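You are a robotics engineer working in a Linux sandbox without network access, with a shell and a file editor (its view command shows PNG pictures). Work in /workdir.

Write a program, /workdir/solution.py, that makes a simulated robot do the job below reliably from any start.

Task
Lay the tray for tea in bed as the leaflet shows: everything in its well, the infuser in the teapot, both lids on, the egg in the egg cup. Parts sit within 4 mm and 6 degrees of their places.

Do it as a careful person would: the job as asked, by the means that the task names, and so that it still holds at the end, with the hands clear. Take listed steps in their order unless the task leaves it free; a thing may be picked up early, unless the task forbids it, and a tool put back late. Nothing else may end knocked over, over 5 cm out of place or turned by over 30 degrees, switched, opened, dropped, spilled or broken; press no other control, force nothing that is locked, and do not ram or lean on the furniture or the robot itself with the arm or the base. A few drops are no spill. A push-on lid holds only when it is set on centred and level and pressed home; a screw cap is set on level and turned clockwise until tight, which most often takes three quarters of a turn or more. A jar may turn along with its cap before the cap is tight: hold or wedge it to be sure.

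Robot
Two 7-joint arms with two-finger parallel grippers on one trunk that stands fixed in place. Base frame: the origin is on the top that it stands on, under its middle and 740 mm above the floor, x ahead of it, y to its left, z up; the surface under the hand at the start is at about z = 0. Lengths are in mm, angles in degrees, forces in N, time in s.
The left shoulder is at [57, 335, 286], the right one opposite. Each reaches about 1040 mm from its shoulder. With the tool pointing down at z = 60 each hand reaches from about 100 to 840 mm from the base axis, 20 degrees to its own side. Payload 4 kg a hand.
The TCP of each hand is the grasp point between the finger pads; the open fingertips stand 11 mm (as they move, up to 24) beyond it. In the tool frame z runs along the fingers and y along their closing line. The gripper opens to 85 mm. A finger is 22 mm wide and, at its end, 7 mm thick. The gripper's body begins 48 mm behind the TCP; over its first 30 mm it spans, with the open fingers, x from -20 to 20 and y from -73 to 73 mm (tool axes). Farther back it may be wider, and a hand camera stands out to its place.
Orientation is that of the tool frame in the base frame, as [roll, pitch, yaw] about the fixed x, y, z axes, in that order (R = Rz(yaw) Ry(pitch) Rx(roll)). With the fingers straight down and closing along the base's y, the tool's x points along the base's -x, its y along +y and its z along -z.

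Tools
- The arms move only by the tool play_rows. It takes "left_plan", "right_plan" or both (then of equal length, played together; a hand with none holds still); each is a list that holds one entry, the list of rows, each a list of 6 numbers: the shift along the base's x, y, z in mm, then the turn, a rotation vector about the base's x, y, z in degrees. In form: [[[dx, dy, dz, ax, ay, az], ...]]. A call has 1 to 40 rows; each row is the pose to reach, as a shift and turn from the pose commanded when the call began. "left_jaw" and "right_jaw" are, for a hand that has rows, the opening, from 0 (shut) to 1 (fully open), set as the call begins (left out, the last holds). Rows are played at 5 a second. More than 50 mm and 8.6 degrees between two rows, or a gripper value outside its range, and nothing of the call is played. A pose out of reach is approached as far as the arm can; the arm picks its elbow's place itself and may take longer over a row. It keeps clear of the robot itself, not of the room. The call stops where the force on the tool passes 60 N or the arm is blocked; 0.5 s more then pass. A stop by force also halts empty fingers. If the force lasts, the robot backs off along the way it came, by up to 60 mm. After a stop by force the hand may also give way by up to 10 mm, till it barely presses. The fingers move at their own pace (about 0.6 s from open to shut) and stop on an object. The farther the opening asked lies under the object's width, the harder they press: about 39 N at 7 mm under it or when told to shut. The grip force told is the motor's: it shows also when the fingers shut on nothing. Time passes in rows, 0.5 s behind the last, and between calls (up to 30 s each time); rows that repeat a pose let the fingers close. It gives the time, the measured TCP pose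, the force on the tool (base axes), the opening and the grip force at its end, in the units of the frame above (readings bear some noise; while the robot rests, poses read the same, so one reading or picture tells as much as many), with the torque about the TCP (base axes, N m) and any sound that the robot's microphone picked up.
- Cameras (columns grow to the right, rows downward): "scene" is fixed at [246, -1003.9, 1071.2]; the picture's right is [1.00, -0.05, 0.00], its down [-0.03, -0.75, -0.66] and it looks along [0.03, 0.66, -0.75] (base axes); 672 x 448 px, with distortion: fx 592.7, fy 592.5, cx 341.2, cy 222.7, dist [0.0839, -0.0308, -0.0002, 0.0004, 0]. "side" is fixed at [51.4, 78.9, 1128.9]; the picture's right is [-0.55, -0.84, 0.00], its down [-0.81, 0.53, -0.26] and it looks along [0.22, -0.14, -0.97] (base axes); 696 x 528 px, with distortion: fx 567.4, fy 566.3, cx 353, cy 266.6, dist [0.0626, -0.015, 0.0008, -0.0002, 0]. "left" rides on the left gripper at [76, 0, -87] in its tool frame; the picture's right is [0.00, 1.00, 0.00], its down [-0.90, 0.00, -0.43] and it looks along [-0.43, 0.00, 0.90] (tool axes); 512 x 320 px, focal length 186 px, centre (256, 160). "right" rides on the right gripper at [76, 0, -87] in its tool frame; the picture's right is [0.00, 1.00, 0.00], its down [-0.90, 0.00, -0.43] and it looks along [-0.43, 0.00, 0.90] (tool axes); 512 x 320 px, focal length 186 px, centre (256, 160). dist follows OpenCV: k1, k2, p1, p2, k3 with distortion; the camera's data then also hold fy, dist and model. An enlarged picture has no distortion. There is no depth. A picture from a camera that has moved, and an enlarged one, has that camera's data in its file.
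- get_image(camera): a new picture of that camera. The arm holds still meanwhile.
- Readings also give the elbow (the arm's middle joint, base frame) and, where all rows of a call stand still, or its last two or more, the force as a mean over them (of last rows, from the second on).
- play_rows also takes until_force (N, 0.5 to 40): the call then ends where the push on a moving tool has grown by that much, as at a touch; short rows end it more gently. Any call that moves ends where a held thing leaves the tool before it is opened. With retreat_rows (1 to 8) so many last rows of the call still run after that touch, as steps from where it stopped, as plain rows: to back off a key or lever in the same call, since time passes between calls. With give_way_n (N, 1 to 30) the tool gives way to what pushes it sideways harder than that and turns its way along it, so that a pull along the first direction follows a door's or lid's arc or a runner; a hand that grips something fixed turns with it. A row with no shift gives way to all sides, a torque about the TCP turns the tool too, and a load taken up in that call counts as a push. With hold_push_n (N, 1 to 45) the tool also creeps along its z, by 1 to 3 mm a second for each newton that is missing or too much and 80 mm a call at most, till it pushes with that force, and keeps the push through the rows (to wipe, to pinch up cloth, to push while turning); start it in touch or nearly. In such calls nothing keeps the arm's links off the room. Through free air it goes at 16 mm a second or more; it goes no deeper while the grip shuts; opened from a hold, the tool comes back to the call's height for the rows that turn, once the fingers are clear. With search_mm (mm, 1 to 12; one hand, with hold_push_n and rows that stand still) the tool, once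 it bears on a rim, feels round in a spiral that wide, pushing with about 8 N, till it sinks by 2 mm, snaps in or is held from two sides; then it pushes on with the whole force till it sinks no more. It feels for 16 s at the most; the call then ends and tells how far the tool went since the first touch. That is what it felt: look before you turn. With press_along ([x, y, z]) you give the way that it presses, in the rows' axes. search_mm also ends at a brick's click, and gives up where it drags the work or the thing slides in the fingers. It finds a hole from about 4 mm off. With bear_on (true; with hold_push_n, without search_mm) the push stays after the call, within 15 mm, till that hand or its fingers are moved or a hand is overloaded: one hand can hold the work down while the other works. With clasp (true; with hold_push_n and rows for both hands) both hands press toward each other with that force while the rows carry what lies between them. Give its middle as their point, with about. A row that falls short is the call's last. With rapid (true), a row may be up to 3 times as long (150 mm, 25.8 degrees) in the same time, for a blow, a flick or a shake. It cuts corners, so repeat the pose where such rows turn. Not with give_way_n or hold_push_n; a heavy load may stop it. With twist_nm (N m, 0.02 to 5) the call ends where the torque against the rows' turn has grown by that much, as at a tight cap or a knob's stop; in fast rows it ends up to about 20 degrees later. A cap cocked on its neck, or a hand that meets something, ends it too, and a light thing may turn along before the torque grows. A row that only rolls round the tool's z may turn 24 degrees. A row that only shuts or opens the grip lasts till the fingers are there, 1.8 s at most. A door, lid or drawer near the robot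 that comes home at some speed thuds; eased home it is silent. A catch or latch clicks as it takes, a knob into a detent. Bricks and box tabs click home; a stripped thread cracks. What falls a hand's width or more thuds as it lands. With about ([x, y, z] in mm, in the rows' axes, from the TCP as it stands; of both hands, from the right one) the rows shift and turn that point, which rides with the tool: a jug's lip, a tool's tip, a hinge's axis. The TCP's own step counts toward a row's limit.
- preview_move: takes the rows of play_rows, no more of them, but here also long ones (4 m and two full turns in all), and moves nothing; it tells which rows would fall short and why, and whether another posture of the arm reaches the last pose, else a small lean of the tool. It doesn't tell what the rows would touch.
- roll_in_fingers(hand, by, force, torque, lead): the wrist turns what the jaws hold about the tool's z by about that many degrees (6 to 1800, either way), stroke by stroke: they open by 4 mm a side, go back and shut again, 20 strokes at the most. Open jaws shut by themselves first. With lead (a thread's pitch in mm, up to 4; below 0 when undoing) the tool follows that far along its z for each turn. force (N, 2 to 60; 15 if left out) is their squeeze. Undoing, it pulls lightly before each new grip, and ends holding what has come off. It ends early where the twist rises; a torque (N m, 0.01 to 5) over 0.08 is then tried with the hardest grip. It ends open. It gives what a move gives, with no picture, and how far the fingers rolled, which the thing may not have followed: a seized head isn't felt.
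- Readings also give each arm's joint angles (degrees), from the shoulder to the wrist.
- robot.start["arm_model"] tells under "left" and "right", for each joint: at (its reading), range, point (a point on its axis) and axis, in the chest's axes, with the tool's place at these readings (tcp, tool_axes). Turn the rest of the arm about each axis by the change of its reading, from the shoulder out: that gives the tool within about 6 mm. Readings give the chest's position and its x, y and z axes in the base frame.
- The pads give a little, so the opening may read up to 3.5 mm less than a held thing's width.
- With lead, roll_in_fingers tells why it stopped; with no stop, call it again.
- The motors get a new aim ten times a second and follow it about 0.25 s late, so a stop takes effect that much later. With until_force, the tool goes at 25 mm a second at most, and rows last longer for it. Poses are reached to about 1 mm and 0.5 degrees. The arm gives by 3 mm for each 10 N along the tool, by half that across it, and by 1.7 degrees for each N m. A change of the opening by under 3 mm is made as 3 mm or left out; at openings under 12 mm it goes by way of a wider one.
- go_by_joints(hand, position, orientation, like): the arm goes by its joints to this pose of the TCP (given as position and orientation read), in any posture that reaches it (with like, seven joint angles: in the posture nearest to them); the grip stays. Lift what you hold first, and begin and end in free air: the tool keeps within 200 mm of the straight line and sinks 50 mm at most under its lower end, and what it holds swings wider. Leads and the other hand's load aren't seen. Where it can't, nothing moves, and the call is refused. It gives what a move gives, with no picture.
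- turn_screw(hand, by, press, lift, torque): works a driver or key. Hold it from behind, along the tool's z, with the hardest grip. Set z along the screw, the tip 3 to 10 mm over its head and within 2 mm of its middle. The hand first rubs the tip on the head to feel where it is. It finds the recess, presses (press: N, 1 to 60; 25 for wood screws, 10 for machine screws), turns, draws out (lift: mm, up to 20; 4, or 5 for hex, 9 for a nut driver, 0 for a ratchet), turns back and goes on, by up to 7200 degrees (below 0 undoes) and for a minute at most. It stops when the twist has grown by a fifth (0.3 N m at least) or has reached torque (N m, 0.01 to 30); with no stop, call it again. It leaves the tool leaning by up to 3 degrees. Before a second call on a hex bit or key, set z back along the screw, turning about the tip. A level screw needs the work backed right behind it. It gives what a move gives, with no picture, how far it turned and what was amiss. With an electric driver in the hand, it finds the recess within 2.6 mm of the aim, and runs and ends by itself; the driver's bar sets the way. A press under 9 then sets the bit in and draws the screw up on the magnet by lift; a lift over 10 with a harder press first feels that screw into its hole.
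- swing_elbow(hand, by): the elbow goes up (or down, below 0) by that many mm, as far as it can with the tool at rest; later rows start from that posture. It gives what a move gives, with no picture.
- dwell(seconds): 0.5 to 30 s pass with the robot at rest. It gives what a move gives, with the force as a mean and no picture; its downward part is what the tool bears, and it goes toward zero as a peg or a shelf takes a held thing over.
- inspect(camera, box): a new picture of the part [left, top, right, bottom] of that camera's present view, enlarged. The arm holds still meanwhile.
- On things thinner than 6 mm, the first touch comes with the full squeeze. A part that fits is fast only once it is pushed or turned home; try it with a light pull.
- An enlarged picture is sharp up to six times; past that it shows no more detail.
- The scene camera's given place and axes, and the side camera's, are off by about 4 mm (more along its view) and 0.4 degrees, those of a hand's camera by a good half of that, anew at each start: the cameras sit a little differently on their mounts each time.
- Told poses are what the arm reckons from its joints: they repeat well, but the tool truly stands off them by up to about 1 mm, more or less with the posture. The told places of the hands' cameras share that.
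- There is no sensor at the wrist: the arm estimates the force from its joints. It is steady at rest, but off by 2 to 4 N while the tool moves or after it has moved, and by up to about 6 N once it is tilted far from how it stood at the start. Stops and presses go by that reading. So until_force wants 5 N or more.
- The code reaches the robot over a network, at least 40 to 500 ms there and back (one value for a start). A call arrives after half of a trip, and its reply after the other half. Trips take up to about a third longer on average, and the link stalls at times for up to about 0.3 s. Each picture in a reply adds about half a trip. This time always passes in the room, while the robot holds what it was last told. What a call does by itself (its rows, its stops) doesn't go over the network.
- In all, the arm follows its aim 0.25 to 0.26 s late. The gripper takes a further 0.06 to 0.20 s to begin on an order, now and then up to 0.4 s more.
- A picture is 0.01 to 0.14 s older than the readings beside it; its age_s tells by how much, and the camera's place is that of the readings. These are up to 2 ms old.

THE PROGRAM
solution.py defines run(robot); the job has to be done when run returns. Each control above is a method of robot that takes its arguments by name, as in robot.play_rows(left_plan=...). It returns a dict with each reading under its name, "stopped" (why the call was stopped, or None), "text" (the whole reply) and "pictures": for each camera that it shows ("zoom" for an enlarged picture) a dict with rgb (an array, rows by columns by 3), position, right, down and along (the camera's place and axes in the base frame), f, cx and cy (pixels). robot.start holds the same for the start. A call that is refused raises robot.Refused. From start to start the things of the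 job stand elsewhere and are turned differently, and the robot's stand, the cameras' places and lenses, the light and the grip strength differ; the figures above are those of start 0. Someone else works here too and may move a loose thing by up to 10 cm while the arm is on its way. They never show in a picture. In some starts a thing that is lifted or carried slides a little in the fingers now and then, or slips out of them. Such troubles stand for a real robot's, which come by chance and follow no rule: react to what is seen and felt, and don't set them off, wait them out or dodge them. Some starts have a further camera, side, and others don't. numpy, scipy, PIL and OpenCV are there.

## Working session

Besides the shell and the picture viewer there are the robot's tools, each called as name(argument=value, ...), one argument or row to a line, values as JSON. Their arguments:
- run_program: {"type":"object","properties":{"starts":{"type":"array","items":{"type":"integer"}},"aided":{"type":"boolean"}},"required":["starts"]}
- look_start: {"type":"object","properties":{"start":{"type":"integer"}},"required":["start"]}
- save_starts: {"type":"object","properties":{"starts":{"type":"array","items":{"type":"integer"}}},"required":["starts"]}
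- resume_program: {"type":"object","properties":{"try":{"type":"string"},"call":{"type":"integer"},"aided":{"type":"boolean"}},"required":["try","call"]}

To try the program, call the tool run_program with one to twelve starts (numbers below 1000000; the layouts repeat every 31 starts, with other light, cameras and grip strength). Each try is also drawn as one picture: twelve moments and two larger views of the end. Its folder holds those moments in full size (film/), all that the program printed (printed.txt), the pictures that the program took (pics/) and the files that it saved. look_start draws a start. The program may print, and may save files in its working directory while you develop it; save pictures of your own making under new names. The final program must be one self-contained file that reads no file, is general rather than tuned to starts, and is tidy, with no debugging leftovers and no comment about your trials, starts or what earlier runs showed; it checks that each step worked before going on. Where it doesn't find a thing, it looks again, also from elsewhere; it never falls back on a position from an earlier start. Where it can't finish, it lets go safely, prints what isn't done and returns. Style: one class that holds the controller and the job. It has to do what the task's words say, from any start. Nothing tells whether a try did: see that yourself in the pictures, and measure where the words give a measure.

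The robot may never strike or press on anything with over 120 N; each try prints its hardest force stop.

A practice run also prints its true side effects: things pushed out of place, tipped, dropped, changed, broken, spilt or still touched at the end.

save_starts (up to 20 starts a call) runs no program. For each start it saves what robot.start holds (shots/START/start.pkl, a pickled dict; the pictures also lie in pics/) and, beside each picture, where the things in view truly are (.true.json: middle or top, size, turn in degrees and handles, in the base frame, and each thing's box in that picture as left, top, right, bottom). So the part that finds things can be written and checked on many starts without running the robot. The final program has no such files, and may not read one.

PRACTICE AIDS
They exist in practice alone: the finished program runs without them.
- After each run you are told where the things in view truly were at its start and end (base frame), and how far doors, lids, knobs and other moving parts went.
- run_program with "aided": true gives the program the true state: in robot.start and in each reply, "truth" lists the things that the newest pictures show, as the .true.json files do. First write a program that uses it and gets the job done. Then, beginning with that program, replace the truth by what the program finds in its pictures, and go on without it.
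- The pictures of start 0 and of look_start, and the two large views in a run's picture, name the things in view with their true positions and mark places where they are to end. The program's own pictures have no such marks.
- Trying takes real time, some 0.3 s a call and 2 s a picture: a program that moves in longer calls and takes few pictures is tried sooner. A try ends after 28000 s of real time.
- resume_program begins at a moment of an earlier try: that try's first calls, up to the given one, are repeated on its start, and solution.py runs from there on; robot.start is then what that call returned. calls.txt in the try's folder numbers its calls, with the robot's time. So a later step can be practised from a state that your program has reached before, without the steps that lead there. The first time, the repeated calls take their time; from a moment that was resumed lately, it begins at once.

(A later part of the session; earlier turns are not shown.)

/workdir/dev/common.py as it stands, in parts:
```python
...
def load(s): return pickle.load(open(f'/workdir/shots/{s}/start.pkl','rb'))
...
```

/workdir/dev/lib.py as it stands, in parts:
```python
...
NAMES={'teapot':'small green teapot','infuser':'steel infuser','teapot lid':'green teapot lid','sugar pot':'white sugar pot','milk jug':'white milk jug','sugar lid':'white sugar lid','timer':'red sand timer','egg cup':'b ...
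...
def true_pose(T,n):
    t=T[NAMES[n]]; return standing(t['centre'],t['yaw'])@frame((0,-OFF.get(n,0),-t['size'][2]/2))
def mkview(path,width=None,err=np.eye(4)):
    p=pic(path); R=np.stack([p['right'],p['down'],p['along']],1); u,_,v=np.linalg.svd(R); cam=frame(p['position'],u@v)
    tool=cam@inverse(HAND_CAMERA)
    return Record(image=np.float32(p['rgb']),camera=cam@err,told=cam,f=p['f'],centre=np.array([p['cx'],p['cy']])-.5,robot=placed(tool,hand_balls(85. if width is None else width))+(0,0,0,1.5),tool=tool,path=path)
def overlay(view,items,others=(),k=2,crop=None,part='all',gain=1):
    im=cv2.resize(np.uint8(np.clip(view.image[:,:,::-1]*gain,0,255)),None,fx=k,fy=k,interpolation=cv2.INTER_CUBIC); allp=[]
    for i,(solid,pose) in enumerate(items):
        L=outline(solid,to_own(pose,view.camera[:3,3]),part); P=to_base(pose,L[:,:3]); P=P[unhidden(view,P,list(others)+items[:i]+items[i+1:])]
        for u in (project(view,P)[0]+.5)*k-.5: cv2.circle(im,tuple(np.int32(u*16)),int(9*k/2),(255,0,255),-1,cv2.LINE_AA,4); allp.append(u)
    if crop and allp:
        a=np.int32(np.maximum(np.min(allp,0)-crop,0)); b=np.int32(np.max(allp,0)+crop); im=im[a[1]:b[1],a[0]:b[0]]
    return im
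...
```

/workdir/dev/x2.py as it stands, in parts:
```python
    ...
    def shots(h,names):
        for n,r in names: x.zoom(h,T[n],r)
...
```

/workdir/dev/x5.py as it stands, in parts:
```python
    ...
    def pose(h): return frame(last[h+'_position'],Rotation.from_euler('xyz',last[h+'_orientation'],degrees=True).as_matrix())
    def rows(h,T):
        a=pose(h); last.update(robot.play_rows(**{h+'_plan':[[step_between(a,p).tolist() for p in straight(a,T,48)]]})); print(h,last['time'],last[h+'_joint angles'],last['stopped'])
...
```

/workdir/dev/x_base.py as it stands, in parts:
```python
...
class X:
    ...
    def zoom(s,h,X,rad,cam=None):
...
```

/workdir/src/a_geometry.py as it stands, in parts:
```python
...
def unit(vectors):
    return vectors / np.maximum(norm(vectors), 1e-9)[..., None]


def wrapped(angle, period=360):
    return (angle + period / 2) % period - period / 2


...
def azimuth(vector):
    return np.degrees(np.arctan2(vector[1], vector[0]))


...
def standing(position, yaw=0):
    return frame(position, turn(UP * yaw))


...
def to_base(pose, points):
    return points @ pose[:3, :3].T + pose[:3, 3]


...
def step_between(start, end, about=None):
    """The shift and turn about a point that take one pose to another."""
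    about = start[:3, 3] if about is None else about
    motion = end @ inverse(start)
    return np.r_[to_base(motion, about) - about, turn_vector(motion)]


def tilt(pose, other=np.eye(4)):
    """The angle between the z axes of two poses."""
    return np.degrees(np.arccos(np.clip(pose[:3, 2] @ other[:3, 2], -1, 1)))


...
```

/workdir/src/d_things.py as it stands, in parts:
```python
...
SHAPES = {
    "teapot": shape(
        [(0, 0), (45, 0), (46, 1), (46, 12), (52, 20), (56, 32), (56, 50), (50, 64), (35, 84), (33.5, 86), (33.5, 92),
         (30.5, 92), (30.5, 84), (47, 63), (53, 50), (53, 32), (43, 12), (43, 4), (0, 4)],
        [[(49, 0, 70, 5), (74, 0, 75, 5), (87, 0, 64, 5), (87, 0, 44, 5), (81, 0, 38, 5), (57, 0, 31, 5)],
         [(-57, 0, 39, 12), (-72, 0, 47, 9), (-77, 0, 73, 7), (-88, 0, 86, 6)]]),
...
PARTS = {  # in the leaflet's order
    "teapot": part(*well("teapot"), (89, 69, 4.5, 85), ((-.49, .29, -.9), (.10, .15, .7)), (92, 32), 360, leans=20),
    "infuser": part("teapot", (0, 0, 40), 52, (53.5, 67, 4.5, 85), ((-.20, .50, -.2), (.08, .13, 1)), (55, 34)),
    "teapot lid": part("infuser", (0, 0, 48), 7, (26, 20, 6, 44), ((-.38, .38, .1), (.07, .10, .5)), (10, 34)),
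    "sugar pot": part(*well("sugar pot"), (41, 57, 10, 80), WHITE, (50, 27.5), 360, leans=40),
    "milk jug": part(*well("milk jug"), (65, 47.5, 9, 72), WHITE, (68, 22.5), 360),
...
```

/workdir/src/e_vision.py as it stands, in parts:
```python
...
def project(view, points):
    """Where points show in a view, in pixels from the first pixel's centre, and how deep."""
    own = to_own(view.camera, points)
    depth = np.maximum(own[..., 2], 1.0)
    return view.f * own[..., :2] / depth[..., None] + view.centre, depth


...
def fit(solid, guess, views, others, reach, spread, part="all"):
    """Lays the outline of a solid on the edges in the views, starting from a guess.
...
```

run_program(
  starts=[24],
  aided=true,
)

```text
start 24: the program ran to its end; ended at 300 s after 173 calls; force stops 0; side effects: none; picture: runs/014_start24/film.png
truly, at the start (base frame, mm): bamboo bed tray middle [316.0, -63.0, 18.0], turned -91.0 degrees; small green teapot middle [396.0, -341.0, 54.0], turned 14.0 degrees; yellow cup middle [390.0, 250.0, 42.0], turned 180.0 degrees; white milk jug middle [586.0, -312.0, 34.0], turned 26.0 degrees; white sugar pot middle [357.0, -448.0, 33.0], turned 14.0 degrees; blue egg cup middle [318.0, 180.0, 31.0], turned 180.0 degrees; red sand timer middle [288.0, 245.0, 47.0], turned 180.0 degrees; steel infuser middle [473.0, -530.0, 28.0], turned 27.0 degrees; green teapot lid middle [242.0, -499.0, 24.0], turned 26.0 degrees; white sugar lid middle [238.0, 185.0, 24.0], turned 180.0 degrees; boiled egg middle [263.0, 337.0, 35.0], turned -29.0 degrees; white china board middle [357.0, -386.0, 4.0], turned 14.0 degrees; tea tray leaflet middle [583.0, -24.0, 133.0], turned -94.0 degrees; white egg board middle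 [318.0, 240.0, 10.0], turned -90.0 degrees
truly, at the end (base frame, mm): bamboo bed tray middle [316.0, -63.0, 18.0], turned -91.0 degrees; small green teapot middle [396.0, -341.0, 54.0], turned 14.0 degrees; yellow cup middle [390.0, 250.0, 42.0], turned 180.0 degrees; white milk jug middle [586.0, -312.0, 34.0], turned 26.0 degrees; white sugar pot middle [357.0, -448.0, 33.0], turned 14.0 degrees; blue egg cup middle [318.0, 180.0, 31.0], turned 180.0 degrees; red sand timer middle [288.0, 245.0, 47.0], turned 180.0 degrees; steel infuser middle [473.0, -530.0, 28.0], turned 27.0 degrees; green teapot lid middle [242.0, -499.0, 24.0], turned 26.0 degrees; white sugar lid middle [238.0, 185.0, 24.0], turned 180.0 degrees; boiled egg middle [263.0, 337.0, 35.0], turned -29.0 degrees; white egg board middle [318.0, 240.0, 10.0], turned -90.0 degrees; white china board middle [357.0, -386.0, 4.0], turned 14.0 degrees
```

```bash
cd /workdir && grep -c None runs/014_start24/log.txt; cat >> dev/lib.py <<'E'
def orbit(run):
    d=json.load(open(run+'/shots.json')); fs=sorted(glob.glob(run+'/pics/*zoom.png')); V=[]; assert len(fs)==len(d['shots']),(len(fs),len(d['shots']))
    for f,s in zip(fs,d['shots']):
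        v=mkview(f[:-4],s['width'],np.array(d['mounts'][s['hand']])); v.hand=s['hand']; v.tag=s['tag']; V.append(v)
    return V,{n:np.array(p) for n,p in d['things'].items()},d['truth']
E
cat > /tmp/c.py <<'E'
exec(open('/workdir/dev/lib.py').read())
V,th,T=orbit('runs/014_start24')
for n in PARTS: print(n,sum(v.tag==n for v in V),step_between(true_pose(T,n),th[n])[:3],'%.1f %.1f'%(tilt(th[n]),wrapped(azimuth(th[n][:,0])-T[NAMES[n]]['yaw'],PARTS[n].period or 360)),T[NAMES[n]]['size'])
for n in sys.argv[1:]:
    vs=[v for v in V if v.tag==n]; oth=[(SHAPES[m],p) for m,p in th.items() if m!=n]
    s=fit(SHAPES[n],th[n],vs,oth,5,(3,3,3,.3,.3,3)); print(s.score,step_between(true_pose(T,n),s.pose))
    ims=[cv2.resize(overlay(v,[(SHAPES[n],s.pose)],oth,k=2),None,fx=.75,fy=.75,interpolation=cv2.INTER_AREA) for v in vs]; print(ims[0].shape)
    while len(ims)<6: ims.append(ims[0]*0)
    cv2.imwrite('out/o.png',np.vstack([np.hstack(ims[i:i+2]) for i in(0,2,4)]))
E
python /tmp/c.py teapot
```

```text
13
teapot 6 [0.65 1.17 2.  ] 0.2 -0.2 [188.0, 112.0, 92.0]
infuser 4 [0.09 0.08 0.5 ] 0.7 -27.0 [68.0, 66.0, 55.0]
teapot lid 5 [ 0.32  0.63 -0.22] 1.0 -26.0 [68.0, 68.0, 31.0]
sugar pot 6 [-0.21  0.76  1.47] 0.6 -14.0 [58.0, 58.0, 50.0]
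milk jug 3 [-0.32  1.23  1.7 ] 0.1 -0.3 [52.0, 80.0, 68.0]
sugar lid 4 [-0.37  0.78  0.14] 0.7 -180.0 [58.0, 58.0, 31.0]
timer 5 [0.19 1.07 0.25] 0.4 1.8 [32.0, 31.0, 78.0]
egg cup 5 [-0.93  0.37 -0.3 ] 0.5 180.0 [52.0, 50.0, 45.0]
egg 4 [3.47 1.03 3.49] 9.4 28.9 [42.0, 40.0, 54.0]
cup 5 [-0.5   1.26  0.62] 0.6 -0.3 [84.0, 113.0, 68.0]
0.42426876782190603 [ 0.49  0.7   0.63 -0.1  -0.18 -0.13]
(480, 768, 3)
```

View /workdir/out/o.png

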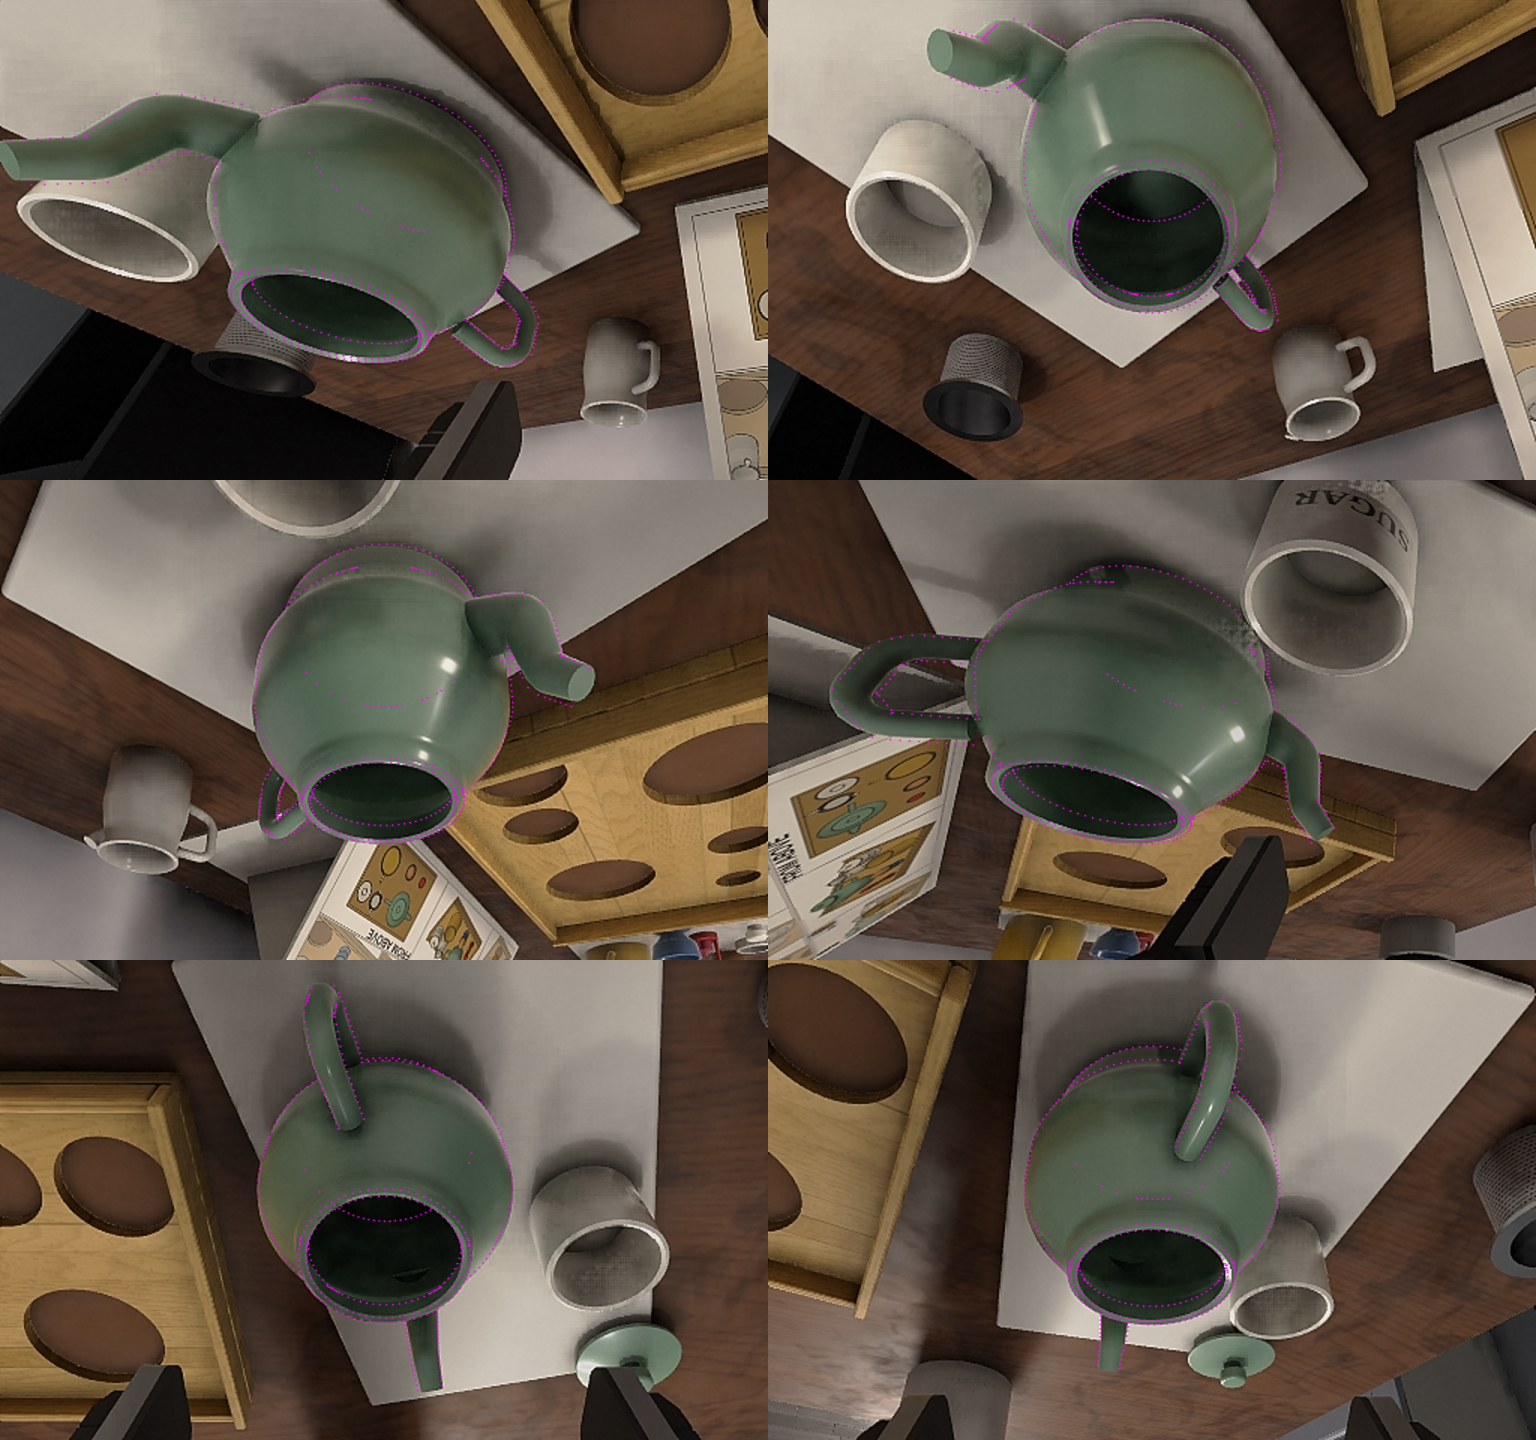

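```bash
cd /workdir && cat > dev/show.py <<'E'
exec(open('/workdir/dev/lib.py').read())
V,th,T=orbit('runs/014_start24'); rows=[]
for n in sys.argv[2:]:
    vs=[v for v in V if v.tag==n]; oth=[(SHAPES[m],p) for m,p in th.items() if m!=n]
    g=th[n] if n=='egg ring' else standing(true_pose(T,n)[:3,3],azimuth(th[n][:,0]))
    s=fit(SHAPES[n],g,vs,oth,4,(2,2,1,.3,.3,3)); print(n,'%.2f'%s.score,step_between(g,s.pose),s.pose[:3,3])
    ims=[]
    for v in sorted(vs,key=lambda v:unit(v.camera[:3,3]-g[:3,3])[2])[:3]:
        im=overlay(v,[(SHAPES[n],s.pose)] if sys.argv[1]=='1' else [],oth,k=2,gain=1.25); c=(project(v,to_base(s.pose,SHAPES[n].middle))[0]*2).astype(int); x=np.clip(c[0]-320,0,384)
        ims.append(cv2.resize(im[:,x:x+640],(500,500),interpolation=cv2.INTER_AREA))
    while len(ims)<3: ims.append(ims[0]*0)
    rows.append(np.hstack(ims))
cv2.imwrite('out/o.png',np.vstack(rows))
E
python dev/show.py 1 infuser "teapot lid" "sugar lid"
```

```text
infuser 0.56 [-0.5   0.13 -0.68  0.06  0.02  0.  ] [ 472.5  -529.87   -0.18]
teapot lid 0.49 [-0.2   0.43 -0.57  0.08 -0.   -0.  ] [ 241.8  -498.57    7.93]
sugar lid 0.49 [-0.39  0.99  0.06  0.    0.01  0.  ] [237.61 185.99   8.56]
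```

View /workdir/out/o.png

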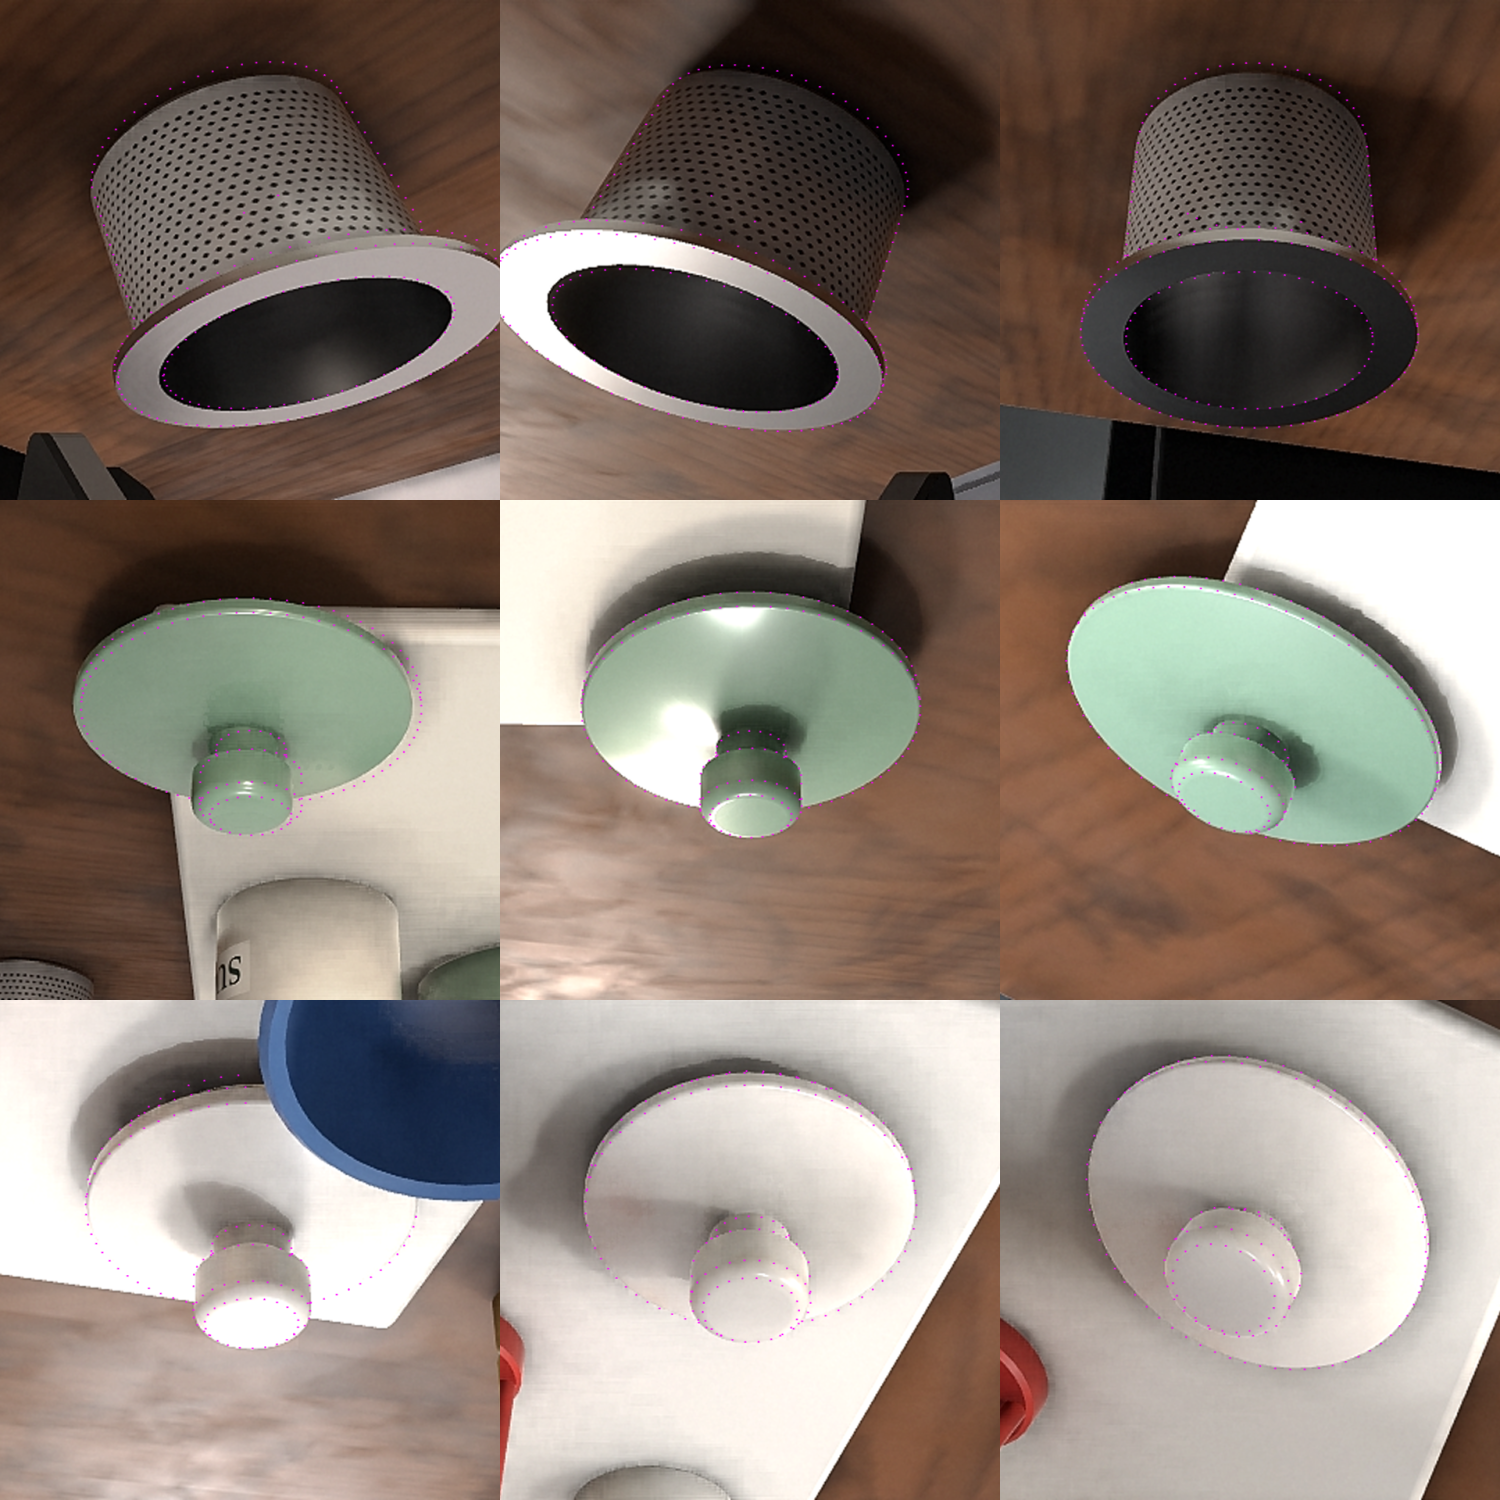

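```bash
cd /workdir && python dev/show.py 1 "milk jug" "timer" "egg cup" && cp out/o.png out/o1.png && python dev/show.py 1 egg cup "egg ring"
```

```text
milk jug 0.54 [-0.05  0.11 -0.45 -0.04 -0.    0.33] [ 589.9  -319.98   -0.45]
timer 0.47 [-0.44 -0.19  0.24 -0.17 -0.   -0.54] [287.56 244.81   8.24]
egg cup 0.47 [-0.75  0.45 -0.22  0.03 -0.03  0.  ] [317.25 180.45   8.28]
egg 0.43 [ 0.02  0.39  3.03 -0.01 -0.03  0.  ] [263.02 337.39  11.03]
cup 0.58 [-0.59  1.21  0.63 -0.   -0.03  0.04] [389.41 265.71   8.63]
egg ring 0.32 [-0.6   0.2  -0.11 -0.03  0.01 -0.38] [235.33 301.68   6.92]
```

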